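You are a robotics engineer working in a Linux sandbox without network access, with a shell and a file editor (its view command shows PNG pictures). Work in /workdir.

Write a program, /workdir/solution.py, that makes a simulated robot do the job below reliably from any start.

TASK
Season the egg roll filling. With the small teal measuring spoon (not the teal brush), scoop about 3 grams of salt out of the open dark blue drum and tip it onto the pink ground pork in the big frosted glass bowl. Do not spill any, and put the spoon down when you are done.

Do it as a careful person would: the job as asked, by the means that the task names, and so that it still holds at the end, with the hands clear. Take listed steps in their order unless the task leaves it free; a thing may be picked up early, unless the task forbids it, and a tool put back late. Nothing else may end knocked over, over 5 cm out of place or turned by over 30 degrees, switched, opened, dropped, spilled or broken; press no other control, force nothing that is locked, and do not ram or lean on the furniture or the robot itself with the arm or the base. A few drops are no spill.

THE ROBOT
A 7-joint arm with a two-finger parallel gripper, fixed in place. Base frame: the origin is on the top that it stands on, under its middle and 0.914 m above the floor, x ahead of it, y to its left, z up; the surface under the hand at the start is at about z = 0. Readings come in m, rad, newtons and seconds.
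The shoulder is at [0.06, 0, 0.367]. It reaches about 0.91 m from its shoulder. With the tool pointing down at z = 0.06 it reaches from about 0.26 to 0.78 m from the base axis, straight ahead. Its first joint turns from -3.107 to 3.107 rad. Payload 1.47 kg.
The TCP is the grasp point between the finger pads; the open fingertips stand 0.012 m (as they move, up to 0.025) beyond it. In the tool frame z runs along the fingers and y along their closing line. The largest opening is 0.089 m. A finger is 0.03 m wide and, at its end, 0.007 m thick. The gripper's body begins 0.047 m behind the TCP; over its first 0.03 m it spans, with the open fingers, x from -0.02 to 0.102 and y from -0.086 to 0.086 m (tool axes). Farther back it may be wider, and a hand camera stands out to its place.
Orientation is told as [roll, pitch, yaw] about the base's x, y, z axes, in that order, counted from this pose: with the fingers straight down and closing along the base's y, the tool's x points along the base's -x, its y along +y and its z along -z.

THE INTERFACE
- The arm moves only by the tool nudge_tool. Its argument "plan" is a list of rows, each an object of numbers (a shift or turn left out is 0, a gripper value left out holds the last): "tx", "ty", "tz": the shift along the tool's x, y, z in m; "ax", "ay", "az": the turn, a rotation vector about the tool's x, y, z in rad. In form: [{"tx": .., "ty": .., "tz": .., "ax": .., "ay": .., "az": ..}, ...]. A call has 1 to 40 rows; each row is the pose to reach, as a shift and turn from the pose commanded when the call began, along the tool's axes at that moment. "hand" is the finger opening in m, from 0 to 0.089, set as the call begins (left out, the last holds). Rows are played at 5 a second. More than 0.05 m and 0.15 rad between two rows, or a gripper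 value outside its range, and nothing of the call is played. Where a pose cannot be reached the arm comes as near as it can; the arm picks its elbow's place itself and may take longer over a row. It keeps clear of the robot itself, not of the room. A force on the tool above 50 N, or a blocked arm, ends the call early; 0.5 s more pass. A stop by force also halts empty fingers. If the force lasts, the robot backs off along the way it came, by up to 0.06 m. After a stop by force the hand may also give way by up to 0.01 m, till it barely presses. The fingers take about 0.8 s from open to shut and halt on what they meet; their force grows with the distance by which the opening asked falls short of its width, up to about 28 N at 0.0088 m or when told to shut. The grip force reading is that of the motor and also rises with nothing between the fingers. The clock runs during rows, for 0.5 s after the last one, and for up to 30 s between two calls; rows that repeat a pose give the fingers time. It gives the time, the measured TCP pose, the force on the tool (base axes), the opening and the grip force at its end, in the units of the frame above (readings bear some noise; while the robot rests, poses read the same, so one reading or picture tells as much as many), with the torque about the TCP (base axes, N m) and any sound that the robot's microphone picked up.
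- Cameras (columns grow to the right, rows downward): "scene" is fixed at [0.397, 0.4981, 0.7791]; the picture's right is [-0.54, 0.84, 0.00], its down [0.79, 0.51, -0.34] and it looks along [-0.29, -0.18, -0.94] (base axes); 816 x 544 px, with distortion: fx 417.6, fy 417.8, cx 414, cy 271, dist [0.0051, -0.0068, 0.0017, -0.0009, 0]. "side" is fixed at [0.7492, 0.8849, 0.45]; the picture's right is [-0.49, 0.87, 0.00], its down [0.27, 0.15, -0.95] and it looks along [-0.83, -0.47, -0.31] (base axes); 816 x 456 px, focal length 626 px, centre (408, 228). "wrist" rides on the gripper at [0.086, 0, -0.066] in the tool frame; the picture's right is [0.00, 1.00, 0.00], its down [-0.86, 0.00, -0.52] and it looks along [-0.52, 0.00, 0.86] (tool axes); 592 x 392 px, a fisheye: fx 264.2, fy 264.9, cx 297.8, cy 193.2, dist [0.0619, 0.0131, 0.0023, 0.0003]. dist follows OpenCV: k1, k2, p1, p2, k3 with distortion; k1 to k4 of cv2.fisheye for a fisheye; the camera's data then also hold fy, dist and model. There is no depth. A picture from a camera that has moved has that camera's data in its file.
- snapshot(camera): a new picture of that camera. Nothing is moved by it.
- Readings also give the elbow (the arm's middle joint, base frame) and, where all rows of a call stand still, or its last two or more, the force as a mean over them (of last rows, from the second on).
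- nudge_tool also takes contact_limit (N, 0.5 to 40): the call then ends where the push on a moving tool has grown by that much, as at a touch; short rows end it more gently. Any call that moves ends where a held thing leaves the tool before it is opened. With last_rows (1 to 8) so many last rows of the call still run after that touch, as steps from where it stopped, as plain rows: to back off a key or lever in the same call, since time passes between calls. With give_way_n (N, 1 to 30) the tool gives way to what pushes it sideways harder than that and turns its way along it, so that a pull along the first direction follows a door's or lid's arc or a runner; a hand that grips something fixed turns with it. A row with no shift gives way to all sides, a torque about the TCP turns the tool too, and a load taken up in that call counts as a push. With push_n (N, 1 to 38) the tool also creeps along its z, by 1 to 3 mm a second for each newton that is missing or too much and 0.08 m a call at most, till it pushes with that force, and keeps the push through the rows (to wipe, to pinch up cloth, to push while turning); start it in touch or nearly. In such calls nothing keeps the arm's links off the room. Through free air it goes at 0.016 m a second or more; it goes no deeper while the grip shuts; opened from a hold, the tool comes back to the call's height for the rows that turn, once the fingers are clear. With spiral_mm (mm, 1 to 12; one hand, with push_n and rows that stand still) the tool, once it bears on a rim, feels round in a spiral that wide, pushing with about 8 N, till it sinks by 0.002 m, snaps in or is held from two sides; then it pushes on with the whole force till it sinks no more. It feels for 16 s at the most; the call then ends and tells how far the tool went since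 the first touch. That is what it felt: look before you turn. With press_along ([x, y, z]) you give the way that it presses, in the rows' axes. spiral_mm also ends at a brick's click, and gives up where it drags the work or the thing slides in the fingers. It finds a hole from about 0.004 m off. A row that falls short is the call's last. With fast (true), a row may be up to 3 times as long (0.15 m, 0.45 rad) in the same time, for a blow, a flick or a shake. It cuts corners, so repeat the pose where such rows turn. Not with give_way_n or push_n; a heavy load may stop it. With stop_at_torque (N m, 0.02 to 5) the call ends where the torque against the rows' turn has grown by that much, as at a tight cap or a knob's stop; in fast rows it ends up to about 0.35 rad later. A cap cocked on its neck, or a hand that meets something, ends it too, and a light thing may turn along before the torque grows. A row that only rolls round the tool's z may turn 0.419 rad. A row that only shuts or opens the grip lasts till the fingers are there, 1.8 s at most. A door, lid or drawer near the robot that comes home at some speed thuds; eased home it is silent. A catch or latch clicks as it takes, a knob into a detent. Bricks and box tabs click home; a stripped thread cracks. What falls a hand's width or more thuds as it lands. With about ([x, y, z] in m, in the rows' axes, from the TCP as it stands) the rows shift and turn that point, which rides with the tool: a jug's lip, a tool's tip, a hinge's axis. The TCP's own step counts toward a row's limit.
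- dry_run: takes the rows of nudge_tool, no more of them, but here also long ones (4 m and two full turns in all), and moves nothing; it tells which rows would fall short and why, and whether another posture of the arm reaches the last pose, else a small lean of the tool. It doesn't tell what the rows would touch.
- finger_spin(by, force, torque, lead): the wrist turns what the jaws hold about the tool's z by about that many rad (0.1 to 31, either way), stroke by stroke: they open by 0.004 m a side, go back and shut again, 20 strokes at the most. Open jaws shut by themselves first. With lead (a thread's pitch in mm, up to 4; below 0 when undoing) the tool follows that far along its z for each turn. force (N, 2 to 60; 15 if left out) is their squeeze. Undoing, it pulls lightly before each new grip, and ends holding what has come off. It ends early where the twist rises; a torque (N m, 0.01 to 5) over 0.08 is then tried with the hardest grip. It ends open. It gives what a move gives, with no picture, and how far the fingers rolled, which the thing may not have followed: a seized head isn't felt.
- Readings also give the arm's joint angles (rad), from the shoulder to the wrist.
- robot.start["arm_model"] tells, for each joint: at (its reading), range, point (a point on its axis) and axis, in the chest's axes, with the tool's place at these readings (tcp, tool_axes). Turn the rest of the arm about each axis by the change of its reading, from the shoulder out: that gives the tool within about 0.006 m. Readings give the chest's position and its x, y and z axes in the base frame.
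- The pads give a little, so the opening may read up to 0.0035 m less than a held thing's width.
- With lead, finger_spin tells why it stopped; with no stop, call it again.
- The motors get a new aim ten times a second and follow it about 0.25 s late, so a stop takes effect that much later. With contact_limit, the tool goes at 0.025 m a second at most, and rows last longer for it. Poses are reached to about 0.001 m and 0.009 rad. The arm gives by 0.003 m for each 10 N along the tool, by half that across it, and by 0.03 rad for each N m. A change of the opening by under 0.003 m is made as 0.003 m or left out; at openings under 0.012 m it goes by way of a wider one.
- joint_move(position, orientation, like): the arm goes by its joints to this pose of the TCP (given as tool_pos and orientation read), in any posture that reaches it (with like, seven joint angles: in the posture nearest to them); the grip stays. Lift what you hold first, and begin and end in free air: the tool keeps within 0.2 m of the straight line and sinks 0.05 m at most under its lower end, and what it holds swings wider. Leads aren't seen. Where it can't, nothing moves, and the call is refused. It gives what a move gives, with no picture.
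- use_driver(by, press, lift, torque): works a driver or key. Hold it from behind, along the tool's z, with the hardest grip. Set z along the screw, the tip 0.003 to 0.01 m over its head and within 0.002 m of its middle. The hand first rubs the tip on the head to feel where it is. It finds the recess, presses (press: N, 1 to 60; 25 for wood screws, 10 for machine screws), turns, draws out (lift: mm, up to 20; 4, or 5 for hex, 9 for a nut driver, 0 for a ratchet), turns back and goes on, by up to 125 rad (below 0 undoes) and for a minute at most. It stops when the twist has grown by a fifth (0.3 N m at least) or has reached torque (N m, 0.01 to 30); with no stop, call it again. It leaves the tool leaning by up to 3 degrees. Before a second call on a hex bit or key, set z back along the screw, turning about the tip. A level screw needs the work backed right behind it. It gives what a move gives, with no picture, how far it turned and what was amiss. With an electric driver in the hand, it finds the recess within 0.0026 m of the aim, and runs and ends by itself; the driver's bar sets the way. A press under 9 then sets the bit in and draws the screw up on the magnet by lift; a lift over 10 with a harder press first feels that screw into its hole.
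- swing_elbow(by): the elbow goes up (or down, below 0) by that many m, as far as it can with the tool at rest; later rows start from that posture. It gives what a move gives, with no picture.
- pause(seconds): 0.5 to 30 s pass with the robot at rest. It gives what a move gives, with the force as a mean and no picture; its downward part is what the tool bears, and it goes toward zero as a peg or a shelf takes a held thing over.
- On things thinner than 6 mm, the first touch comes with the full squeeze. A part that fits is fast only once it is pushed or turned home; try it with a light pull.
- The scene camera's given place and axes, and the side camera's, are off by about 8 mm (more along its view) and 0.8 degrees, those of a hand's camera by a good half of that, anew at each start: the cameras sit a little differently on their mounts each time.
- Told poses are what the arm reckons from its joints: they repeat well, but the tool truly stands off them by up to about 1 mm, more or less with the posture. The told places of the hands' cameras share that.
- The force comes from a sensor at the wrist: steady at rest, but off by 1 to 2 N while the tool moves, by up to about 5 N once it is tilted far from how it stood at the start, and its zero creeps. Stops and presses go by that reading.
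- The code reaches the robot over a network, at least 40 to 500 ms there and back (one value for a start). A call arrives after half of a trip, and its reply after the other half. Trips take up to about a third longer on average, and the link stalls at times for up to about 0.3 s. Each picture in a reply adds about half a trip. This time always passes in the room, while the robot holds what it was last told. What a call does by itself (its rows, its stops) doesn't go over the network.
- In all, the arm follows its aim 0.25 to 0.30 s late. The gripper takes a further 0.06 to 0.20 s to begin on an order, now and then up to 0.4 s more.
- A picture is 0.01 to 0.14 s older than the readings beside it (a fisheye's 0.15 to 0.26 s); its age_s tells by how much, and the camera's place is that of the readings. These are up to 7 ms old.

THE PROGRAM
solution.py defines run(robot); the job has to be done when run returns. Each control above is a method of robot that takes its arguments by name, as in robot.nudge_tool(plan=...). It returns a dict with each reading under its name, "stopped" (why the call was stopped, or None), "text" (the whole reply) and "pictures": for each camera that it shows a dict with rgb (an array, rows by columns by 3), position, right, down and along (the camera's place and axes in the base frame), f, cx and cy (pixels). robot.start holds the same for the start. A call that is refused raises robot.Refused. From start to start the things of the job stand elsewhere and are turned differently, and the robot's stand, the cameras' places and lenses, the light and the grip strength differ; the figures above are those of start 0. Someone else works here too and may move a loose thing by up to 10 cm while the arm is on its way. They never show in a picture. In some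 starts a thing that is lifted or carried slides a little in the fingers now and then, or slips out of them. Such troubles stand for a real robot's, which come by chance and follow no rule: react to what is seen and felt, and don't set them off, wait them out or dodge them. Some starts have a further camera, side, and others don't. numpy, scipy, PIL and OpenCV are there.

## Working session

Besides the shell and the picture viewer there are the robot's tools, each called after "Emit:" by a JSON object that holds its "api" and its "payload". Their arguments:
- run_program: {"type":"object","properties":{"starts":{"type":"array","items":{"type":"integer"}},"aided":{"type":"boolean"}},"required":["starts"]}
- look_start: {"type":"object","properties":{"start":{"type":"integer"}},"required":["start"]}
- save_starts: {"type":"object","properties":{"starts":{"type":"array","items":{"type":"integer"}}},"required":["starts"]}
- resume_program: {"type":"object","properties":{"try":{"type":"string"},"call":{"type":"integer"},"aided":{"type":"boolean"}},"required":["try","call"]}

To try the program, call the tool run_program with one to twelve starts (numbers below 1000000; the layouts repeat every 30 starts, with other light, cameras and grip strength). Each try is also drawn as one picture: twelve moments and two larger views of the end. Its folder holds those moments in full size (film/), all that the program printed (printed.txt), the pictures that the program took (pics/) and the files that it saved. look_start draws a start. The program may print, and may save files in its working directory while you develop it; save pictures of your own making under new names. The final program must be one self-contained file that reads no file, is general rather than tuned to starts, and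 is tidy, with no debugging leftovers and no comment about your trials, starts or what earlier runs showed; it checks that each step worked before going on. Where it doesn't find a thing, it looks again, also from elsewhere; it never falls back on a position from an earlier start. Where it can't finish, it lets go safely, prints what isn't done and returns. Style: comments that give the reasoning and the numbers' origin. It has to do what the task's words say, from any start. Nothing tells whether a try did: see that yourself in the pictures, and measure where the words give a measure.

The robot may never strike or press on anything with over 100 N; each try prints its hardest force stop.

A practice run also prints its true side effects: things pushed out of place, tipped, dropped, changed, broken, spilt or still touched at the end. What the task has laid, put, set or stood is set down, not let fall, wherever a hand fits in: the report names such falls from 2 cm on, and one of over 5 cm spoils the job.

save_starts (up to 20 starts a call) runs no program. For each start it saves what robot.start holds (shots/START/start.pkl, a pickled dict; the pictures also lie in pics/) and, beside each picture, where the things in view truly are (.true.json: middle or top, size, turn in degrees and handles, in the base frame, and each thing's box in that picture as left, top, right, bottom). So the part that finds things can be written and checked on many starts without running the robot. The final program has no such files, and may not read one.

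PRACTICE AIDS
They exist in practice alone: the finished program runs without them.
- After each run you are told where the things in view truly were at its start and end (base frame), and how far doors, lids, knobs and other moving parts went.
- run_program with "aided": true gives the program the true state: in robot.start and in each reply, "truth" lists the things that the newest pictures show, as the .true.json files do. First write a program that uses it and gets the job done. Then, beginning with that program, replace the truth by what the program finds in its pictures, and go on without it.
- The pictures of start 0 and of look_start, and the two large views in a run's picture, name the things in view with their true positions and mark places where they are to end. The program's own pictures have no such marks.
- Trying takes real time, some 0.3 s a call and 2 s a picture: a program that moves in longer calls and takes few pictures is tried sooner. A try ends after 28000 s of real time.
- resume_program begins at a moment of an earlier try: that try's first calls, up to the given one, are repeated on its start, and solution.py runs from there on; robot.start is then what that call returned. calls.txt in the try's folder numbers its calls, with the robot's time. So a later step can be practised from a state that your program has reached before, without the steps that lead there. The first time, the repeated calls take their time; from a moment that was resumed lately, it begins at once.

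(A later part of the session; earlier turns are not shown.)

View /workdir/v/a.png

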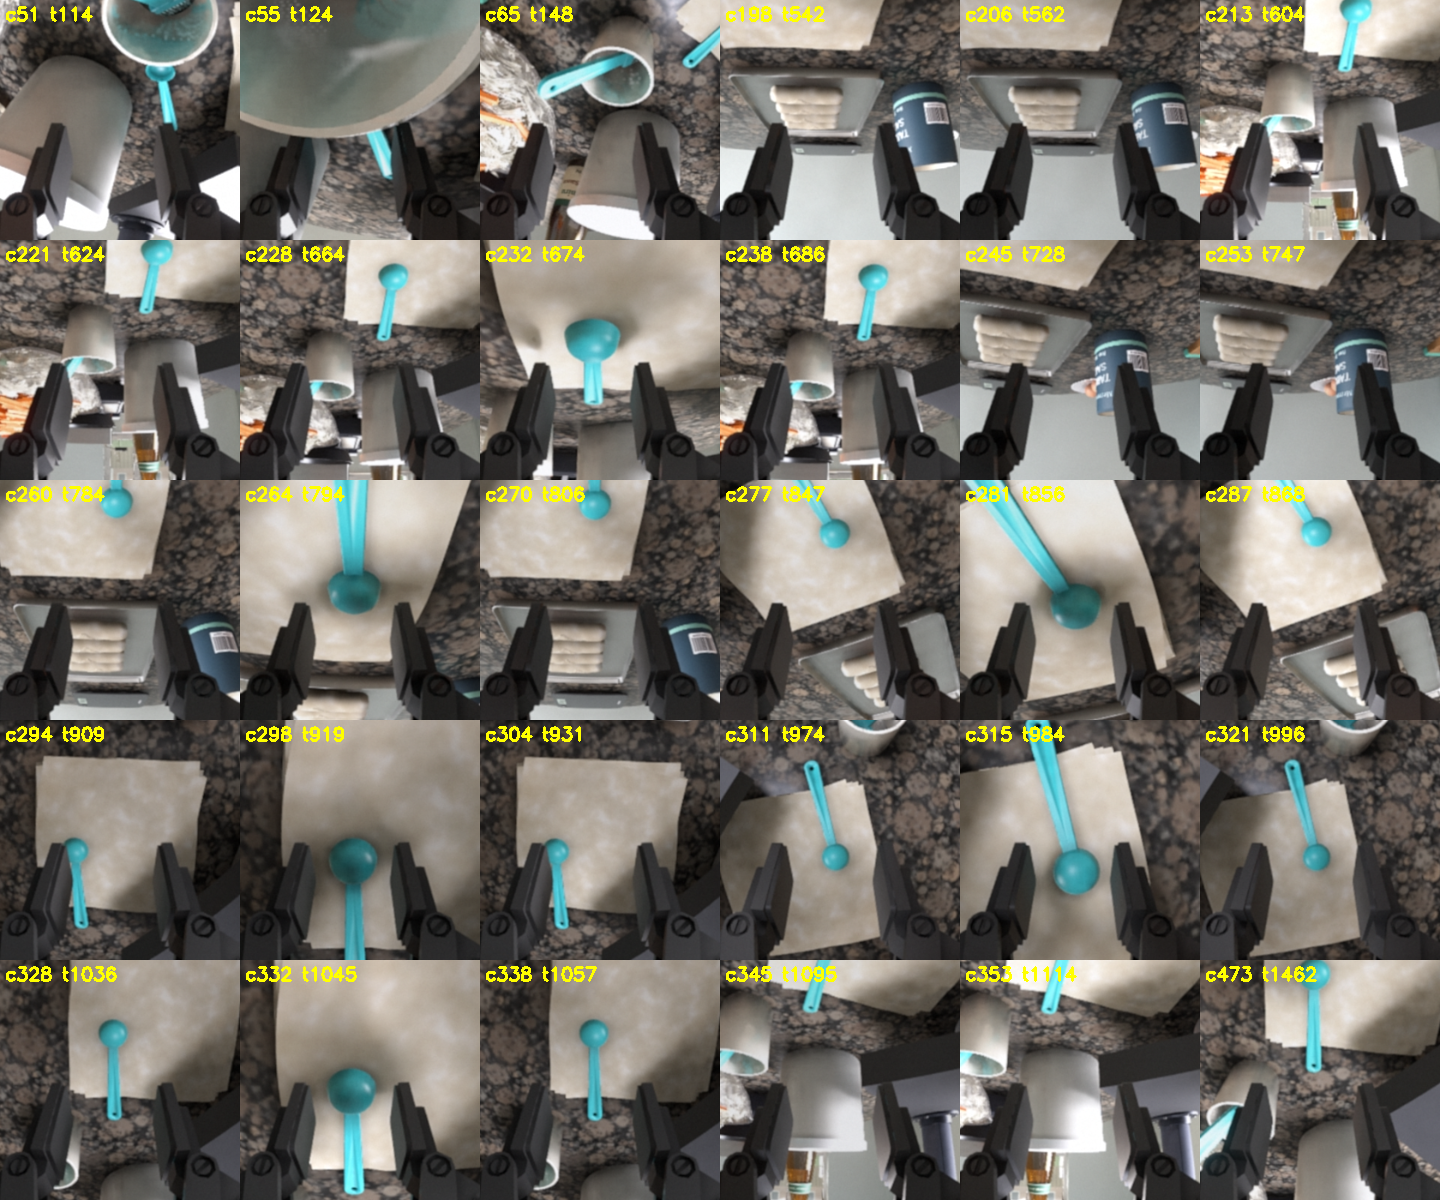

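```bash
cd /workdir; wc -l src/*.py; cat src/i_job.py
```

```text
   29 src/a_head.py
   85 src/b_geom.py
  161 src/c_arm.py
  149 src/d_cam.py
   45 src/e_hand.py
  177 src/f_spoon.py
  206 src/g_room.py
  253 src/h_plan.py
  651 src/i_job.py
 1756 total


# ------------------------------------------------------------------ the job

OPEN = 0.089
CARRY = 0.025   # m in 0.2 s: gentle enough to keep the grains in the cup
WANTED, EMPTY = 3.0, 0.35   # g; a glint in the empty cup can pass for one grain
GRAIN = 0.28   # g: 50 grains weigh 14 g on the kitchen scale
GUARD = 6.0   # N: well over the sensor's 2 N of error in motion, and too little to shift the bowl

# Grasps to work with. The camera faces the cup, so that it can count the salt, and the hand leans
# back over the handle, so that it needn't point upwards to tip the cup over.
WORK_LEANS = ((rad(45), 0.0), (rad(53), 0.05), (rad(60), 0.15), (rad(38), 0.25))
WORK_SPOTS = ((0.088, 0.0), (0.075, 0.15))   # far back, there is more handle to slide along
# Any sound grasp, just to move the spoon. Only near the cup is it high enough for a rolled hand.
ANY_GRASPS = [(Grasp(back, rad(flip), rad(lean), rad(roll)),
               0.02 * abs(roll) + 3 * abs(back - 0.05) + 0.002 * abs(lean))
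              for back in (0.0, 0.03, 0.05, 0.07, 0.09) for flip in (0, 180) for lean in (-35, -20, 0, 20, 40, 55)
              for roll in ((0, -10, 10) if back < 0.06 else (0,))]
# For the tightest places: the cup is round, so the hand needn't stand square to the handle.
CUP_GRASPS = [(Grasp(0.0, rad(flip + askew), rad(lean), rad(roll)), 0.01 * abs(roll) + 0.002 * abs(askew))
              for flip in (0, 180) for askew in range(-45, 46, 15) for lean in range(-30, 51, 10)
              for roll in (-14, -7, 0, 7, 14)]


def rotated(plans, by):
    """The plans with the first few last, so that a new attempt isn't the same as one that failed."""
    by %= len(plans) or 1
    return plans[by:] + plans[:by]


def effort(plan):
    return 0.25 * (plan.lead is None) - plan.merit


class Lost(Trouble):
    """The spoon has left the fingers."""


class Job:
    def __init__(self, robot):
        self.robot, self.arm = robot, Arm(robot)
        self.mount = Pose(np.zeros(3), np.eye(3))
        self.stations = []
        self.room = self.planner = None
        self.bowl = self.pork = self.drum = self.salt = None
        self.spoon = None     # its pose while it lies
        self.fallen = False   # whether it has slipped out since it was last held
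        self.misses = []      # where it lay at the attempts to take it since then
        self.tried = []       # the azimuths and leans of the grasps by which it has been moved
        self.hold = None      # its pose in the tool frame while it is held
        self.way_out = None   # the pose in free air from which the hand came down to the counter
        self.choices = None   # the grasps that are fit for scooping
        self.view = None      # the latest picture of the spoon
        self.load = 0.0       # grams in the cup
        self.given = 0.0      # grams on the pork
        self.dug = SKIMMING   # the depth down to which the strokes have cleared their way through the salt
        self.furrows = []     # the azimuths of strokes that went as deep as they can, or failed
        self.setbacks = 0     # how often the spoon has slid, slipped out or been overfilled

    # -- moving and looking

    def go(self, poses, **options):
        stopped = self.arm.move(poses, **options)
        self.check_hold(stopped)
        if stopped:
            raise Trouble(f"the arm was stopped: {stopped}")
        if not self.arm.is_at(poses[-1], 0.008):
            raise Trouble("the arm fell short of its way")

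    def check_hold(self, stopped=None):
        if self.hold and (self.arm.gap < 0.005 or "left the tool" in (stopped or "")):
            contents = " with salt in it" if self.load >= EMPTY else ""
            self.part_with_spoon()
            raise Lost("the spoon slipped out of the fingers" + contents)

    def part_with_spoon(self):
        held = self.arm.pose @ self.hold
        self.spoon = lying(held.p, azimuth_of(held.R[:, 0]))
        self.hold, self.fallen, self.load = None, True, 0.0
        self.setbacks += 1

    def back_out(self):
        """Leaves the counter the way the hand came."""
        if self.way_out:
            self.go([self.arm.pose.shifted(0.02 * UP), self.way_out], step=0.015)
            self.way_out = None

    def rise(self):
        """Up to the travelling height. Where straight up is too far for the arm, or too near the
        post on its stand, it slants towards the free space in front of the robot."""
        self.back_out()
        for aside in (0.0, 0.06, 0.12):
            pose = self.arm.pose
            if pose.p[2] < TRAVEL - 0.01:
                front = heading(azimuth_of([0.45, 0] - pose.p[:2]))
                self.check_hold(self.arm.move([pose.at_height(TRAVEL).shifted(aside * front)], step=CARRY))
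        if self.arm.pose.p[2] < TRAVEL - 0.01:
            raise Trouble("the arm can't rise from where it is")

    def begin(self, plans):
        """Goes to the start of the first of the plans that the arm agrees to, and gives that plan."""
        still_valid = (plan for plan in plans if plan.lead is None or self.arm.is_at(plan.lead[0]))
        for plan in islice(still_valid, 10):
            if plan.lead is None:
                self.rise()
                there = self.arm.swing_to(plan.task.poses[0], plan.posture)
                self.check_hold(self.arm.reading["stopped"])
                if there and self.arm.can_follow(plan.task.poses):
                    self.go(plan.task.poses[1:2])
                    return plan._replace(task=plan.task._replace(poses=plan.task.poses[1:]))
            elif self.arm.can_follow(plan.lead + plan.task.poses):
                self.go(plan.lead + plan.task.poses[:1], step=CARRY, turn_step=0.1)
                return plan
        return None

    def look(self):
        self.arm.reading = self.robot.pause(seconds=0.5)   # pictures are up to 0.26 s old
        view = View(self.robot.snapshot(camera="wrist")["pictures"]["wrist"], self.mount)
        fingers = [] if self.hold else finger_parts(self.arm.gap)   # a held handle shows between them
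        view.hide([self.arm.pose.apply(part) for part in fingers + body_parts()[:1]])
        return view

    # -- finding the things

    def station(self, target, swivel):
        """Three pictures from 0.47 m above the target, or from as near to that as is easy to reach."""
        self.rise()
        if self.arm.gap < OPEN - 0.01:
            self.arm.set_gap(OPEN)
        model = self.arm.model
        bearing = min(azimuth_of(target - model.shoulder), rad(100))   # the stand's post is at 130 degrees
        eye = level(model.shoulder + np.clip(apart(target, model.shoulder), 0.36, 0.73) * heading(bearing), 0.47)
        facing = bearing + swivel
        # The camera looks 31 degrees back from the fingers; they would hide what lies further back.
        R = tool_axes(facing, rad(17) + np.arctan2((target - eye) @ heading(facing), 0.42))
        poses = [Pose(eye + 0.04 * heading(facing + a) - R @ CAMERA, R) for a in rad([0, 120, 240])]
        q, there = model.solve(np.vstack([self.arm.joints, model.seeds(eye)]), poses[0].p, R, 30, ease=0.3)
        if not there.any() or not self.arm.swing_to(poses[0], min(q[there], key=lambda a: np.abs(a[2::2]).sum())):
            return []
        views = [self.look()]
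        for pose in poses[1:]:
            self.arm.move([pose])
            if not self.arm.is_at(pose, 0.03):
                return []
            views.append(self.look())
        return views

    def lookouts(self, first):
        """Places to look from: the first one, then others ever further round the robot."""
        shoulder = self.arm.model.shoulder
        return [first] + [shoulder + reach * heading(azimuth_of(first - shoulder) + rad(swing))
                          for swing in (0, 25, -25, 65, -65, 110, -110, 155, -155) for reach in (0.33, 0.7)]

    def survey(self):
        """Looks round till pork, drum and spoon are found, each in pictures from right above it.

        Four stations at least make a clean map. The hand faces another way at each of them,
        which lets align tell the camera's mount."""
        lookouts = self.lookouts(self.arm.pose.p if self.spoon is None else self.spoon.p)
        self.stations, visited, found = [], [], []
        while True:
            wanted = found + self.hunches() + (lookouts if len(found) < 3 or len(self.stations) < 4 else [])
            wanted = [place for place in wanted if all(apart(place, seen) > 0.15 for seen in visited)]
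            if not wanted:
                break
            visited.append(wanted[0])
            if views := self.station(wanted[0], (-0.5, 0.5, 0.0)[len(self.stations) % 3]):
                self.stations.append(views)
                self.mount = align([view for views in self.stations[-5:] for view in views], self.mount, True)
                found = self.find_things()
        if len(found) < 3:
            names = [name for name in ("pork", "drum", "spoon") if getattr(self, name) is None]
            raise Trouble("could not find the " + " or the ".join(names))
        self.salt = self.room.salt_level(self.drum)
        self.room.take_out(self.spoon)
        self.settle()

    def hunches(self):
        """Places where the map so far shows something like a vessel that is still missing."""
        if not self.stations:
            return []
        bowls = self.room.bowl_guesses() if self.pork is None else []
        drums = self.room.drum_guesses() if self.drum is None else []
        return bowls[:3] + drums + bowls[3:]

    def find_spoon_again(self):
        """Looks for the spoon where it should lie, and then from higher up and from elsewhere."""
        self.back_out()
        self.arm.set_gap(PEEP_GAP)
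        seen = self.sight_lying_spoon()
        for number, place in enumerate(self.lookouts(self.spoon.p)):
            if seen is None and (views := self.station(place, (0.0, 0.5, -0.5)[number % 3])):
                align(views, self.mount, False)
                seen = self.spoon_in(views)
        if seen is None:
            raise Trouble("could not find the spoon again")
        self.spoon = seen
        if is_raised(seen):
            self.settle()
        self.arm.set_gap(PEEP_GAP)

    def spoon_in(self, views):
        vessels = [place for place in (self.bowl, self.drum) if self.fallen and place is not None]
        return next(filter(None, (find_spoon(views, vessel) for vessel in [None] + vessels)), None)

    def find_things(self):
        self.room = room = Room(self.stations, self.arm.model.shoulder)
        self.bowl = room.vessel(room.bowl_guesses(), BOWL_RADIUS, BOWL_TOP)
        self.drum = room.vessel(room.drum_guesses(), DRUM_RADIUS, DRUM_TOP)
        self.pork = None if self.bowl is None else pork_spot(room.nearest_views(self.bowl), self.bowl)
        near = self.spoon and self.spoon_in(room.nearest_views(self.spoon.p, 9))
        self.spoon = near or self.spoon_in(room.views[-9:])
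        return [place for place in (self.pork, self.drum, self.spoon and self.spoon.p) if place is not None]

    def settle(self):
        self.room.settle(self.bowl, self.drum, self.spoon)
        self.planner = Planner(self.arm.model, self.room)

    def sight_spoon(self, guess, slack, pivot=None):
        """The spoon's pose near the guess in a new picture, or None if it isn't there."""
        self.view = self.look()
        fits = []
        for slide in (0, -0.012, 0.012, -0.025, 0.025):
            fits.append(fit_spoon([self.view], guess.shifted(slide * guess.R[:, 0]), slack, pivot))
            if fits[-1][1][0] > 0.8:
                break
        pose, (share,) = max(fits, key=lambda fit: fit[1][0])
        return pose if share > 0.6 else None

    def sight_lying_spoon(self):
        seen = self.sight_spoon(self.spoon, LYING)   # a shift along its sloping axis changes its height
        return seen and fit_spoon([self.view], seen.at_height(self.spoon.p[2]), LYING)[0]

    def check_spoon_in_hand(self):
        """Measures how the spoon sits now, as it may slide in the fingers."""
        self.check_hold()
        expected = self.arm.pose @ self.hold
        seen = self.sight_spoon(expected, HELD, self.arm.pose.apply(pad_corner(HELD_GAP)))
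        self.check_hold()
        if seen is None:
            raise Trouble("the spoon isn't where it should be in the fingers")
        self.hold = self.arm.pose.inv() @ seen
        self.setbacks += expected.inv().apply(seen.p)[0] < -0.005

    # -- taking the spoon and putting it down

    def work_grasps(self):
        """The grasps, with their costs, with which the arm can scoop in the drum."""
        choices, flat = [], lying(np.zeros(2), 0)
        for (lean, lean_cost), (back, back_cost) in product(WORK_LEANS, WORK_SPOTS):
            grasp = Grasp(back, 0.0, lean, 0.0)
            hold = grasp_pose(flat, grasp).inv() @ flat
            plans = self.planner.by_swing(self.planner.scoops(self.drum, self.salt, hold))
            if plans:
                choices.append((grasp, lean_cost + back_cost + 0.4 - plans[0].merit))
        if not choices:
            raise Trouble("the drum is out of reach")
        least = min(cost for _, cost in choices)
        return [(grasp, cost - least) for grasp, cost in choices]

    def touch_down(self, pose):
        """Goes straight down to about the pose till it touches. Gives how much higher that was."""
        self.check_hold(self.arm.move([pose.shifted(-0.008 * UP)], step=0.002, contact_limit=3))
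        return self.arm.pose.p[2] - pose.p[2]

    def pick(self, plan):
        """From the start of a grasping plan: takes the spoon. False if it has moved or is missed."""
        grasp, (self.way_out, hover, planned) = plan.task.note, plan.task.poses
        seen = self.sight_lying_spoon()
        self.arm.set_gap(grasp_gap(grasp))
        self.go([hover], contact_limit=GUARD)
        if grasp.lean > rad(-25):   # else the camera is under the hand and sees the spoon edge on
            seen = self.sight_lying_spoon() or seen
        if seen is None or apart(grasp_pose(seen, grasp).p, planned.p) > 0.012:
            return False
        self.spoon, pose, lift = seen, grasp_pose(seen, grasp), 0.0018   # the tips advance as they shut
        if self.setbacks and is_upside_down(self.view, seen):
            # The handle then lies flat and only 3 mm high, and it looks about 10 mm longer than it is.
            pose, lift = pose.shifted(level(0.015 * seen.R[:, 0], 0)), 0.0003
        self.go([pose.shifted(0.025 * UP)])
        higher = self.touch_down(pose)
        if higher > 0.006:   # a finger stands on something
            return False
        higher *= not is_raised(seen)   # then the fingers may find nothing to touch
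        self.go([pose.shifted((higher + lift) * UP)])
        self.arm.set_gap(0.0)
< truncated lines 299-349 >
...n on the counter. A touch well above it is something else, so it tries elsewhere."""
        gap, blocked = self.arm.gap + SPARE_GAP, []
        while len(blocked) < 4:
            plan = (choices and self.begin(self.ways_down(blocked, choices))) or self.begin(self.ways_down(blocked))
            if plan is None:
                break
            self.way_out, hover, pose, *rest = plan.task.poses
            self.check_hold(self.arm.move([hover], contact_limit=GUARD))
            if self.arm.is_at(hover) and self.touch_down(pose) < 0.015:
                self.arm.move(rest, step=0.005, turn_step=0.05, contact_limit=3 * GUARD)
                self.spoon, self.hold = plan.task.note, None
                self.arm.set_gap(gap)
                return self.back_out()
            blocked.append(plan.task.note.p)
            self.back_out()
        raise Trouble("found no place to put the spoon down")

    def plans_for(self, tasks, least=-np.inf):
        """Plans of at least that merit to get to one of the tasks. The spoon is carried low and
        direct where the arm can, and never swung by the joints while there is salt in it."""
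        plans = []
        if not (self.hold and self.load >= EMPTY):
            plans += self.planner.by_swing(tasks)
        if self.hold:
            plans += self.planner.by_transit(tasks, self.arm.pose, self.arm.joints, self.arm.gap, self.hold)
        return sorted((plan for plan in plans if plan.merit > least), key=effort)

    def take_spoon(self):
        """Gets the spoon into a working grasp. It is first moved if it lies too tight for one,
        and turned over if it has fallen on its face."""
        self.choices = self.choices or self.work_grasps()
        self.arm.set_gap(PEEP_GAP)
        for _ in range(10):
            skip = sum(apart(self.spoon.p, place) < 0.01 for place in self.misses) ** 2   # go another way next
            self.misses.append(self.spoon.p)
            tasks = [] if is_raised(self.spoon) else self.planner.grasps(self.spoon, self.choices)
            if plan := self.begin(self.plans_for(tasks, -0.15)[skip:]):
                if self.pick(plan):
                    self.weigh()
                    if not (self.setbacks and is_upside_down(self.view, self.arm.pose @ self.hold)):
                        return
                    self.hold, self.load = self.hold @ Pose(np.zeros(3), spoon_axes(0, roll=np.pi)), 0.0
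                    self.put_down(self.choices)
            else:
                self.make_room(skip)
            self.find_spoon_again()
        raise Trouble("could not get hold of the spoon")

    def make_room(self, skip):
        """Moves the spoon to a freer place: by any sound grasp, else by drawing it, else by a tight grasp."""

        def grasps(planner, choices):   # a way to hold the hand that hasn't helped so far costs more
            choices = [(grasp, cost + 0.12 * self.tried.count((grasp.azimuth, grasp.lean))) for grasp, cost in choices]
            return rotated(self.plans_for(planner.grasps(self.spoon, choices)), skip)

        plan = self.begin(plan for plan in grasps(self.planner, ANY_GRASPS) if plan.merit > -0.2)
        if plan is None:
            slides = self.plans_for(self.planner.slides(self.spoon, ANY_GRASPS[::3]))
            if plan := self.begin(rotated(slides, skip)):
                return self.slide(plan)
        for daring in (0.003, 0.006):   # the last resort: stereo makes things about 5 mm fatter than they are
            plan = plan or self.begin(grasps(Planner(self.arm.model, self.room, daring), ANY_GRASPS + CUP_GRASPS))
        if plan is None:
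            raise Trouble("the hand can't get at the spoon")
        self.tried.append((plan.task.note.azimuth, plan.task.note.lean))
        if self.pick(plan):
            if is_raised(self.spoon):
                self.spoon = self.spoon.at_height(CUP_DEPTH)
                self.rise()
                self.settle()
            self.put_down(self.choices)

    def renew_grasp(self):
        """Lays the spoon down and takes it anew if it has slid far in the fingers. Gives whether it did.

        The handle tapers towards the cup, so a slide brings the cup nearer, and 25 mm from it the
        spoon is hardly held. With 60 mm, there is enough handle left for the way to the bowl. The
        salt goes back into the drum first, as it would spill if the new grasp failed."""
        if -self.hold.inv().apply(pad_corner(HELD_GAP))[0] > 0.06:
            return False
        self.return_salt()
        self.put_down(self.choices)
        self.find_spoon_again()
        self.take_spoon()
        return True

    # -- the salt

    def weigh(self):
        """Grams of salt in the level cup, as counted in a new picture."""
        self.check_spoon_in_hand()
        self.load = GRAIN * count_grains(self.view, self.arm.pose @ self.hold)
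        return self.load

    def look_past_spoon(self):
        """A picture with the fingers and the held spoon masked, as its cup would pass for a rim."""
        view = self.look()
        solids = finger_parts(self.arm.gap) + np.split(self.hold.apply(OUTLINE), [len(CUP_OUTLINE)])
        view.hide([self.arm.pose.apply(solid) for solid in solids], 5)
        return view

    def follow(self, place, radius, top):
        """From over a vessel: how far it stands from the place where it was, as someone may have moved it.

        From low down little of the rim is in sight, which is enough to confirm its place only. A new
        place is measured with more pictures from high up, where the hand hides less."""
        self.check_spoon_in_hand()
        seen, _ = rim_near([self.view], place, radius, top, 0.11)   # it may have been moved by 0.1 m
        if apart(seen, place) < 0.007:
            return seen - place
        views = [self.look_past_spoon()]
        self.rise()
        high = self.arm.pose
        for aside in ((0, 0.08, 0), (-0.13, 0.07, 0), (-0.13, -0.07, 0), (0, -0.08, 0)):
            pose = high.shifted(spoon_axes(tool_azimuth(high)) @ aside)
            if self.arm.can_follow([pose]):
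                self.go([pose], step=CARRY)
                views.append(self.look_past_spoon())
        seen, fit = rim_near(views, place, radius, top, 0.11)
        if fit < 0.35:
            raise Trouble("the drum or the bowl is no longer where it was")
        return seen - place

    def tips_on_pork(self):
        return self.planner.tips(level(self.pork, BOWL_TOP + 0.03), 0.28, self.hold)

    def tips_in_drum(self):
        return self.planner.tips(level(self.drum, DRUM_TOP + 0.027), 0.2, self.hold)

    def tipping_allowed(self, scoops):
        """Those of the plans to scoop after which the arm can tip the cup out on the pork: its posture
        can't be changed once there is salt. Several ways to that, and to tip it back, come first."""
        tips, narrow = (self.tips_on_pork(), self.tips_in_drum()), []
        for plan in scoops[:24]:
            onward, back = (len(self.planner.by_transit(tasks, plan.task.poses[-1], plan.end, HELD_GAP, self.hold))
                            for tasks in tips)
            if min(onward, back) >= 3:
                yield plan
            elif onward:
                narrow.append((onward * (back + 0.1), plan))
        yield from (plan for _, plan in sorted(narrow, key=lambda pair: -pair[0]))

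    def begin_scoop(self):
        for _ in range(2):   # a swing that fails half way leaves the arm elsewhere
            scoops = self.plans_for(self.planner.scoops(self.drum, self.salt, self.hold, self.furrows))
            # A stroke that takes the wrist through its straight posture may spin the joints beside it.
            scoops.sort(key=lambda plan: effort(plan) + 0.25 * (plan.end[5] < 0.35))
            if plan := self.begin(self.tipping_allowed(scoops)):
                return plan
        raise Trouble("found no way to scoop")

    def go_to_drum(self):
        """Brings the spoon over the drum, wherever that stands now. Gives the azimuth and dip of the strokes."""
        plan = self.begin_scoop()
        shift = self.follow(self.drum, DRUM_RADIUS, DRUM_TOP)
        self.room.carry_over(self.drum, self.drum + shift, DRUM_RADIUS)
        self.drum = self.drum + shift
        if not self.arm.is_at(plan.task.poses[0]):   # it has gone up to look for the drum
            self.settle()
            plan = self.begin_scoop()
        return plan.task.note

    def turn_over(self, plan):
        """From the start of a tipping plan: turns the cup over and back. Gives whether it is empty."""
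        poses = plan.task.poses
        for shake in (0.0, 0.006, 0.012):
            stopped = self.arm.move(poses[1:] + [poses[-1].shifted(z * shake * UP) for z in (1, 0, 1, 0, 0)],
                                    step=0.018, turn_step=0.13)
            self.check_hold(stopped)
            reached = np.argmin([np.linalg.norm(turn_vector(pose.R.T @ self.arm.pose.R)) for pose in poses])
            self.go(poses[:max(reached, 1)][::-1], step=0.025, turn_step=0.13)
            if self.weigh() < EMPTY:
                return True
            if reached < len(poses) - 1:
                break
        return False

    def empty_cup(self, tips, check=None):
        """Tips the salt out by one of the plans that tips makes; if some stays, by another."""
        failed = 0
        for _ in range(5):
            plan = self.begin(rotated(self.plans_for(tips()), 2 * failed))
            if plan is None:
                break
            if (check is None or check(plan)) and self.arm.can_follow(plan.task.poses):
                if self.turn_over(plan):
                    return
                failed += 1
        raise Trouble("found no way to tip the salt out")

    def return_salt(self):
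        if self.load >= EMPTY:
            self.empty_cup(self.tips_in_drum)

    def stroke(self, azimuth, dip):
        """Draws the cup through the salt and weighs it. Gives whether the stroke went through."""
        poses = [spoon @ self.hold.inv() for spoon in scoop_path(self.drum, self.salt, azimuth, dip, self.dug)]
        self.load = WANTED   # it counts as full till it is weighed
        stopped = self.arm.move(poses, step=0.005, turn_step=0.08, contact_limit=2 * GUARD)
        self.check_hold(stopped)
        through = not stopped and self.arm.is_at(poses[-1], 0.008)
        if not through:
            self.go([self.arm.pose.shifted(0.05 * UP), poses[-1]], step=0.01)
        self.weigh()
        return through

    def measure_out(self):
        """Strokes through the salt, each time a little deeper, till the cup holds the amount.

        What is in the cup stays there in a stroke, and each mm more adds about 1 g; the strokes aim
        low, as salt is easier added than taken off. The amount is right within a grain and a quarter.
        After many setbacks two grains will do, since each further stroke risks a spill."""
        way, idle = None, 0
        for _ in range(50):
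            if abs(self.load - WANTED) < GRAIN * min(1.25 + 0.12 * self.setbacks, 2):
                return
            if self.load > WANTED:
                self.return_salt()
                way, self.setbacks = None, self.setbacks + 1
            if self.renew_grasp() or way is None:
                way = self.go_to_drum()
            before = self.load
            self.dug = min(self.dug + max(0.0009 * (WANTED - before - 0.4), 0.0003) + 0.0004 * idle, DEEPEST)
            through = self.stroke(*way)
            idle = idle + 1 if self.load < before + GRAIN else 0
            if not through:
                self.return_salt()   # without the nod, grains may perch on the lip
            if not through or self.dug == DEEPEST:
                self.furrows.append(way[0])
                way, idle, self.dug = None, 0, self.dug / 2   # the crater in the middle stays
        raise Trouble("could not measure out the salt")

    def sprinkle(self):
        """Carries the level spoon over the pork and empties it there."""
        looked = False

        def over_pork(plan):
            nonlocal looked
            if not looked:
                looked = True
                shift = self.follow(self.bowl, BOWL_RADIUS, BOWL_TOP)
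                if np.linalg.norm(shift) > 0.007:
                    self.room.carry_over(self.bowl, self.bowl + shift, BOWL_RADIUS)
                    self.bowl, self.pork = self.bowl + shift, self.pork + shift
                    self.settle()
            if not self.arm.is_at(plan.task.poses[0]):
                return False
            self.given = self.given or self.load
            return True

        self.empty_cup(self.tips_on_pork, over_pork)

    # -- the whole

    def work(self):
        """The job from where it stands, with the spoon lying at a known place."""
        self.take_spoon()
        if not self.given:
            self.measure_out()
        if self.load >= EMPTY:
            self.sprinkle()
        self.put_down()
        self.find_spoon_again()

    def let_go(self):
        """After a mishap: salt back into the drum, the spoon onto the counter, the hand clear."""
        with suppress(Exception):
            self.back_out()
        with suppress(Exception):
            if self.hold and not self.given:
                self.return_salt()
        with suppress(Exception):
            if self.hold:
                self.put_down()
        if self.hold:   # no way was found: lower it onto whatever is below
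            self.arm.move([self.arm.pose.at_height(0.0)], step=0.005, contact_limit=3)
            self.part_with_spoon()
            self.arm.set_gap(self.arm.gap + SPARE_GAP)
        self.way_out = None
        with suppress(Exception):
            self.rise()

    def season(self):
        """Does the job, and takes it up again after mishaps. Gives whether it got to the end.

        A lost spoon is looked for. After other trouble the map is in doubt, so it is made anew."""
        take_stock, surveys = self.survey, 0
        for _ in range(16):
            try:
                take_stock()
                self.work()
                self.rise()
                return True
            except Lost as lost:
                print(f"Mishap: {lost}.")
                take_stock = self.find_spoon_again
            except Exception as trouble:   # also a refused call, or pictures that nothing can be made of
                print(f"Mishap: {trouble}.")
                take_stock, surveys = self.survey, surveys + 1
                if surveys == 6:
                    break
                self.let_go()
        self.let_go()
        return False


def run(robot):
    job = Job(robot)
    if job.season():
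        print(f"About {job.given:.1f} g of salt are on the pork, and the spoon is put down.")
    elif job.given:
        print("Not done: the salt is tipped on the pork, but the spoon isn't known to be put down properly.")
    else:
        print("Not done: no salt has been put on the pork.")
```

```bash
cd /workdir; sed -n 294,352p src/i_job.py; cat src/h_plan.py
```

```text
        return True

    def slide(self, plan):
        """From the start of a sliding plan: draws the spoon out, unless it has been moved meanwhile.

        The fingers press with 5 N all the way. Without that the round cup would roll out from under them."""
        entry, hover, pose, drawn, exit_pose = plan.task.poses
        seen = self.sight_lying_spoon() or self.spoon   # a camera under the hand sees it edge on
        if apart(seen.p, self.spoon.p) > 0.01:
            return
        self.arm.set_gap(0.0)
        self.way_out = entry
        self.go([hover.shifted(seen.p - self.spoon.p)], contact_limit=GUARD)
        self.touch_down(pose.shifted(seen.p - self.spoon.p))
        inside = self.arm.pose
        self.arm.move([inside] * 6 + [drawn.at_height(inside.p[2])], step=0.004, contact_limit=2.5 * GUARD,
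                      push_n=5, press_along=(-inside.R[2]).tolist())
        self.spoon = seen.shifted(level(self.arm.pose.p - inside.p, 0))
        if apart(self.arm.pose.p, drawn.p) < apart(self.arm.pose.p, pose.p):
            self.way_out = exit_pose

    def ways_down(self, blocked, choices=None):
        """Plans to lay the spoon on the nearest bare counter; given grasps, where one of them is easy."""
        gap, landing = self.arm.gap + SPARE_GAP, self.planner.landing(self.hold)
        held, tasks = self.arm.pose @ self.hold, []
        for cost, place in self.planner.resting_places(held.apply([-0.05, 0, 0]), azimuth_of(held.R[:, 0])):
            if any(apart(place.p, spot) < 0.12 for spot in blocked):
                continue
            if choices:
                grasps = (self.planner.grasp_room(place, choices[:1]) > 0.012
                          and self.planner.by_swing(self.planner.grasps(place, choices[:2])))
                if not grasps or grasps[0].merit < 0.1:
                    continue
                cost = cost / 2 - grasps[0].merit
            first, *rest = poses = [place @ pose for pose in landing]
            if self.planner.room_left(poses, gap) > 0:
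                tasks += [task._replace(poses=task.poses + rest)
                          for task in self.planner.approaches(first, gap, self.hold, cost, place)[:1]]
            if len(tasks) == 30:
                yield from self.plans_for(tasks)[:6]
                tasks = []
        yield from self.plans_for(tasks)

    def put_down(self, choices=None):
        """Lays the spoon on the counter. A touch well above it is something else, so it tries elsewhere."""
        gap, blocked = self.arm.gap + SPARE_GAP, []
        while len(blocked) < 4:
            plan = (choices and self.begin(self.ways_down(blocked, choices))) or self.begin(self.ways_down(blocked))
            if plan is None:
                break
            self.way_out, hover, pose, *rest = plan.task.poses
            self.check_hold(self.arm.move([hover], contact_limit=GUARD))
            if self.arm.is_at(hover) and self.touch_down(pose) < 0.015:
                self.arm.move(rest, step=0.005, turn_step=0.05, contact_limit=3 * GUARD)
                self.spoon, self.hold = plan.task.note, None
                self.arm.set_gap(gap)
                return self.back_out()
            blocked.append(plan.task.note.p)
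            self.back_out()


# ------------------------------------------------------------------ planning

HELD_GAP = 0.016
SPARE_GAP = 0.011   # 5 mm on each side of the spoon: a wider opening needs more room for its fingers
PEEP_GAP = 0.045   # open enough for the camera to see the spoon between the fingers
TIPPED = rad(138)   # the grains cling: most leave at 110 degrees, the last at 135
SCOOP_DIPS = ((rad(55), 0.0), (rad(38), 0.3))   # with their costs; the flatter one reaches farther
SKIMMING, DEEPEST = 0.0022, 0.015   # depths at which the cup begins to fill, and the fingers near the drum's rim

Task = namedtuple("Task", "poses cost note")   # poses of the tool, the first one in free air
Plan = namedtuple("Plan", "merit lead task posture end")   # lead: the way to the task, None for a swing
Grasp = namedtuple("Grasp", "back azimuth lean roll")   # back from the cup; azimuth from the spoon's


def tool_azimuth(pose):
    return azimuth_of(pose.R[:, 1]) + np.pi / 2


def grasp_gap(grasp):
    return SPARE_GAP + (handle_width(grasp.back) if grasp.back else 2 * CUP_RADIUS)


def grasp_pose(spoon, grasp):
    """The tool with the lowest corner of its pads beside the grasped spot, on what bears the spoon."""
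    R = tool_axes(azimuth_of(spoon.R[:, 0]) + grasp.azimuth, grasp.lean, grasp.roll)
    gap = grasp_gap(grasp)
    corner = R @ pad_corner(gap, grasp.lean)
    lowest = (np.vstack(finger_parts(gap)) @ R[2]).min()
    spot = spoon.apply([-grasp.back, 0, 0])
    ground = spot[2] - 0.012 if is_raised(spoon) else spoon.apply(SPOON_BODY)[:, 2].min()
    return Pose(level(spot - corner, ground - lowest), R)


def scoop_path(drum, salt, azimuth, dip, depth):
    """Poses of the spoon for a stroke across the drum with the cup's middle that deep in the salt.

    It goes in steeply, as the handle has to pass the near rim, moves towards the far wall and
    levels out while it rises. A nod then sheds grains that perch on the lip and would fall off on
    the way, and a tilt back rolls the rest to the middle. It begins and ends level over the drum."""
    first, last, slope = (np.interp(dip, rad([38, 55]), pair)
                          for pair in ((0.013, -0.003), (0.024, 0.016), rad([35, 42])))
    stroke = [(first - 0.008, salt + 0.018, dip), (first, salt - depth + 0.004, dip), (last, salt - depth, slope),
              (last + 0.002, salt + 0.002, rad(33)), (0.02, salt + 0.017, rad(22)), (0.016, DRUM_TOP, rad(14))]
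    nod = [(0.006, DRUM_TOP + 0.002, rad(38)), (0.005, DRUM_TOP + 0.008, rad(38)), (0.005, DRUM_TOP + 0.02, 0)]
    tilt_back = [(0.0, DRUM_TOP + 0.04, rad(-20)), (0.0, DRUM_TOP + 0.045, rad(-20))]
    rest = [(0.0, DRUM_TOP + 0.035, 0)]
    keys = rest + stroke + nod + tilt_back + rest
    return [Pose(level(drum + ahead * heading(azimuth), z), spoon_axes(azimuth, down)) for ahead, z, down in keys]


class Planner:
    """Finds ways for the tool that are clear of the room and that the arm can follow."""

    def __init__(self, model, room, daring=0.0):
        self.model, self.room, self.daring = model, room, daring
        self.body = np.vstack(body_parts())
        self.fingers = cache(lambda gap: np.vstack(finger_parts(HELD_GAP)[2::3] if gap is None else finger_parts(gap)))

    def room_left(self, poses, gap, hold=None):
        """What is left between the hand and the room on this way, beyond a margin that is 2 mm
        for fingers and spoon, which have to come close to things, and 6 mm for the rest.

        With no gap, the fingers' ends are left out: they go into the drum, which is solid in the map."""
        poses = poses[:1] + fill_in(poses, 0.015, 0.1)
        p, R = np.array([pose.p for pose in poses]), np.array([pose.R.T for pose in poses])
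        near = np.vstack([self.fingers(gap), hold.apply(SPOON_BODY)]) if hold else self.fingers(gap)
        near, body = near @ R + p[:, None], self.body @ R + p[:, None]
        if body[..., 2].min() < 0.01:
            return -1.0
        return self.daring + min(self.room.clearance(near).min() - 0.002, self.room.clearance(body).min() - 0.006)

    def forearm_clear(self, track):
        """For each path of a track, whether forearm and wrist stay off the room. The housings of
        their joints stand out from the line through them by up to 0.06 m."""
        joints = self.model.forward(track.reshape(-1, 7))[2]
        line = np.concatenate([np.linspace(joints[:, 3], joints[:, 5], 6), [(2 * joints[:, 5] + joints[:, 6]) / 3]])
        return (self.room.clearance(line) > 0.07).all(0).reshape(track.shape[:2]).all(0)

    def transits(self, a, b, gap, hold):
        """Ways from a to b, turning either way round, each at the lowest height that is clear."""
        shoulder = self.model.shoulder
        short = wrap(tool_azimuth(b) - tool_azimuth(a))
        rest = turn_vector(a.R.T @ turn(-UP * short) @ b.R)
        bearing = azimuth_of(a.p - shoulder)
        sweep = wrap(azimuth_of(b.p - shoulder) - bearing)
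        ways = []
        for swing in (short, short - np.copysign(2 * np.pi, short)):
            if abs(swing) > rad(300):
                continue
            shares = np.linspace(0, 1, 2 + int(max(abs(swing), 3 * abs(sweep)) / 0.7))
            radii = np.linspace(apart(a.p, shoulder), apart(b.p, shoulder), len(shares))
            across = [Pose(shoulder + radius * heading(bearing + share * sweep),
                           turn(UP * swing * share) @ a.R @ turn(rest * share))
                      for share, radius in zip(shares, radii)]
            for z in np.arange(max(a.p[2], b.p[2]), TRAVEL + 0.06, 0.03):
                way = [pose.at_height(z) for pose in across]
                if self.room_left(way, gap, hold) > 0.022:
                    ways.append(way)
                    break
        return ways

    def rank(self, leads, tasks, starts):
        """Plans for those of the ways that can be followed from their postures, the best first."""
        if not tasks:
            return []
        track, freedom = self.model.trace(np.array(starts), [(lead or []) + task.poses
                                                             for lead, task in zip(leads, tasks)])
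        travel = np.abs(np.diff(track, axis=0)).max(2).sum(0)
        usable = (freedom > 0.05) & self.forearm_clear(track)
        flipped = track[-1, :, 5] < -0.7   # a wrist bent backwards has little range left for the work
        merit = np.minimum(freedom, 0.45) - 0.02 * travel - 0.2 * flipped
        plans = [Plan(merit[i] - tasks[i].cost, leads[i], tasks[i], starts[i], track[-1, i])
                 for i in np.flatnonzero(usable)]
        return sorted(plans, key=lambda plan: -plan.merit)

    def by_transit(self, tasks, pose, posture, gap, hold):
        """Plans that carry the tool from the pose to a task on a path of our own."""
        pairs = [([pose] + way, task) for task in tasks for way in self.transits(pose, task.poses[0], gap, hold)]
        return self.rank([lead for lead, _ in pairs], [task for _, task in pairs], [posture] * len(pairs))

    def by_swing(self, tasks):
        """Plans that begin high above a task, in whichever posture suits it."""
        if not tasks:
            return []
        tasks = [task._replace(poses=[task.poses[0].at_height(max(TRAVEL, task.poses[0].p[2]))] + task.poses)
                 for task in tasks]
        seeds = np.array([self.model.seeds(task.poses[0].p) for task in tasks])
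        owner = np.repeat(np.arange(len(tasks)), seeds.shape[1])
        q, there = self.model.solve(seeds.reshape(-1, 7), np.array([tasks[i].poses[0].p for i in owner]),
                                    np.array([tasks[i].poses[0].R for i in owner]), 30, ease=0.3)
        kept = np.flatnonzero(there & (np.abs(q[:, 2]) < 1.2) & (q[:, 1] > -1.2))   # elbow up
        kept = kept[np.argsort(np.abs(q[kept, 2]))]   # of like postures, keep the most upright
        kept = kept[np.unique(np.column_stack([owner, np.rint(q[:, 4:] / 1.5)])[kept], axis=0, return_index=True)[1]]
        return self.rank([None] * len(kept), [tasks[i] for i in owner[kept]], q[kept])

    def approaches(self, pose, gap, hold, cost, note):
        """Tasks that come down on a pose at the counter: from straight above, or at a slant from
        the side. Their last 25 mm are straight down."""
        if self.room_left([pose, pose.shifted(0.025 * UP)], gap, hold) < 0:
            return []
        tasks = []
        for aside in (0.0, 0.06, 0.12):
            for way in rad(np.arange(0, 360 if aside else 1, 45)):
                entry = pose.shifted(0.13 * UP + aside * heading(way))
                poses = [entry, pose.shifted(0.025 * UP), pose]
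                left = self.room_left(poses, gap, hold)
                if left > 0 and self.room_left([entry.at_height(TRAVEL), entry], PEEP_GAP, hold) > 0.005:
                    tasks.append(Task(poses, cost + aside + 25 * max(0.012 - left, 0), note))
            if tasks and apart(pose.p, self.model.shoulder) > 0.3:   # nearer, the arm may need a slant
                break
        return sorted(tasks, key=lambda task: task.cost)[:8]

    def grasps(self, spoon, choices):
        """Tasks that take the lying spoon by one of the choices, which are pairs of grasp and cost."""
        tasks = []
        for grasp, cost in choices:
            pose = grasp_pose(spoon, grasp)
            hold = None if is_raised(spoon) else pose.inv() @ spoon   # the map can't part it from what it lies on
            tasks += self.approaches(pose, grasp_gap(grasp), hold, cost, grasp)
        return sorted(tasks, key=lambda task: task.cost)[:120]

    def grasp_room(self, spoon, choices):
        """The most room that one of the grasps has round the lying spoon."""
        return max(self.room_left([grasp_pose(spoon, grasp)], grasp_gap(grasp)) for grasp, _ in choices)

    def slides(self, spoon, choices):
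        """Tasks that draw the spoon, by a corner of the shut fingers pressed into its cup, to where
        one of the grasps has room. The cup is round, so the hand may lean any way that is free."""
        goals = []
        for length, way in product((0.03, 0.05, 0.075, 0.1), rad(np.arange(0, 360, 22.5))):
            path = fill_in([spoon, spoon.shifted(length * heading(way))], 0.01, 1)
            swept = np.array([pose.apply(SPOON_BODY) for pose in path])
            left = self.grasp_room(path[-1], choices) if self.room.clearance(swept).min() > 0.003 else -1
            if left > 0.004:
                rough = self.room.bare_round(np.array([pose.p for pose in path])).min() < 0.01
                goals.append((2 * length + 20 * max(0.02 - left, 0) + 0.3 * rough, path[-1]))
        tasks = []
        for azimuth, lean, roll in product(rad(np.arange(0, 360, 10)), rad([55, 42, 30, -35]), rad([0, -15, 15])):
            R = tool_axes(azimuth, lean, roll)
            pose = Pose(spoon.p - 0.009 * UP - R @ pad_corner(0.0, lean), R)
            for task in self.approaches(pose, 0.0, None, 0.4 * abs(roll), None)[:2]:
                for cost, goal in sorted(goals, key=lambda pair: pair[0])[:8]:
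                    after = [pose.shifted(goal.p - spoon.p + z * UP) for z in (0, 0.13)]
                    if self.room_left([pose] + after, 0.0) > 0:
                        tasks.append(Task(task.poses + after, task.cost + cost, goal))
        return sorted(tasks, key=lambda task: task.cost)[:120]

    def resting_places(self, near, azimuth):
        """Poses for the spoon with 2 cm of bare counter all round, with a cost; the nearest first."""
        spots = plane_grid(near, 0.4, 0.025, CUP_DEPTH).reshape(-1, 3)
        places = []
        for swing in rad(np.arange(-180, 180, 30)):
            R = spoon_axes(azimuth + swing, REST_DIP)
            cups = spots + 0.05 * heading(azimuth + swing)
            free = self.room.bare_round(cups[:, None] + OUTLINE[::4] @ R.T).min(1) >= 0.02
            places += [(2 * apart(spot, near) + 0.06 * abs(swing), Pose(cup, R))
                       for spot, cup in zip(spots[free], cups[free])]
        return sorted(places, key=lambda place: place[0])

    def landing(self, hold):
        """Poses of the tool that lay the held spoon down, as seen from its lying pose.

        Where it has turned in the fingers, one end has to touch first, or the hand would meet the
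        counter before it. Held upside down, it comes down steeply on its cup, with the camera under
        the hand, and turns in the fingers as they lower its handle."""
        upside_down = hold.R[2, 2] > 0
        for dip in rad([55, 60, 65, 70, 75] if upside_down else [-5, 0, -10, 5, -15]):
            spoon = Pose(np.zeros(3), spoon_axes(0, dip))
            spoon = spoon.at_height(-spoon.apply(SPOON_BODY)[:, 2].min())
            if (spoon @ hold.inv()).apply(self.body)[:, 2].min() > 0.011:
                break
        poses, corner = [spoon @ hold.inv()], pad_corner(HELD_GAP)
        if upside_down:
            swing = turn_vector(tool_axes(np.pi, rad(-35)) @ poses[0].R.T)
            for share in np.linspace(0.2, 1, 5):
                lowered = Pose(spoon.p, spoon_axes(0, dip + share * (rad(5) - dip)))
                R = turn(share * swing) @ poses[0].R
                poses.append(Pose((lowered @ hold.inv()).apply(corner) - R @ corner, R))
        return [lying(np.zeros(2), 0).inv() @ pose for pose in poses]

    def scoops(self, drum, salt, hold, furrows=()):
        """Tasks that scoop at the greatest depth, one for each azimuth and dip that is clear.
        Those along one of the furrows, which are azimuths too, cost more."""
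        tasks = []
        for azimuth, (dip, cost) in product(rad(np.arange(0, 360, 15)), SCOOP_DIPS):
            poses = [spoon @ hold.inv() for spoon in scoop_path(drum, salt, azimuth, dip, DEEPEST)]
            if self.room_left(poses, None) > 0.006:
                worn = sum(abs(wrap(azimuth - furrow)) < rad(50) for furrow in furrows)
                tasks.append(Task(poses, cost + 0.5 * worn, (azimuth, dip)))
        return tasks

    def tips(self, target, highest, hold):
        """Tasks that turn the level spoon over about its cup, which stays above the target.

        The turn ends with the camera under the hand, as the fingers then needn't point upwards.
        The cup rises only as the camera comes down, and by then most of the grains have left."""
        tasks = []
        azimuths = azimuth_of(target - self.model.shoulder) + rad(np.arange(0, 360, 40))   # the first reaches farthest
        for azimuth, swing in product(azimuths, rad([-130, -90, -50, -15, 15, 50, 90, 130, 180])):
            ends = [Pose(target, spoon_axes(azimuth)), Pose(target, spoon_axes(azimuth + swing + np.pi, TIPPED))]
            poses, rise, early = [], 0.0, 0.0
            for spoon in ends[:1] + fill_in(ends, 1, 0.2):
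                pose = spoon @ hold.inv()
                while (target[2] + rise <= highest
                       and self.room_left(poses[-1:] + [pose.shifted(rise * UP)], HELD_GAP, hold) < 0.012):
                    rise += 0.01
                poses.append(pose.shifted(rise * UP))
                early = rise if spoon.R[2, 2] > np.cos(rad(118)) else early
            if target[2] + rise <= highest:
                tasks.append(Task(poses, 5 * early + 1.5 * rise, None))
        return tasks
```

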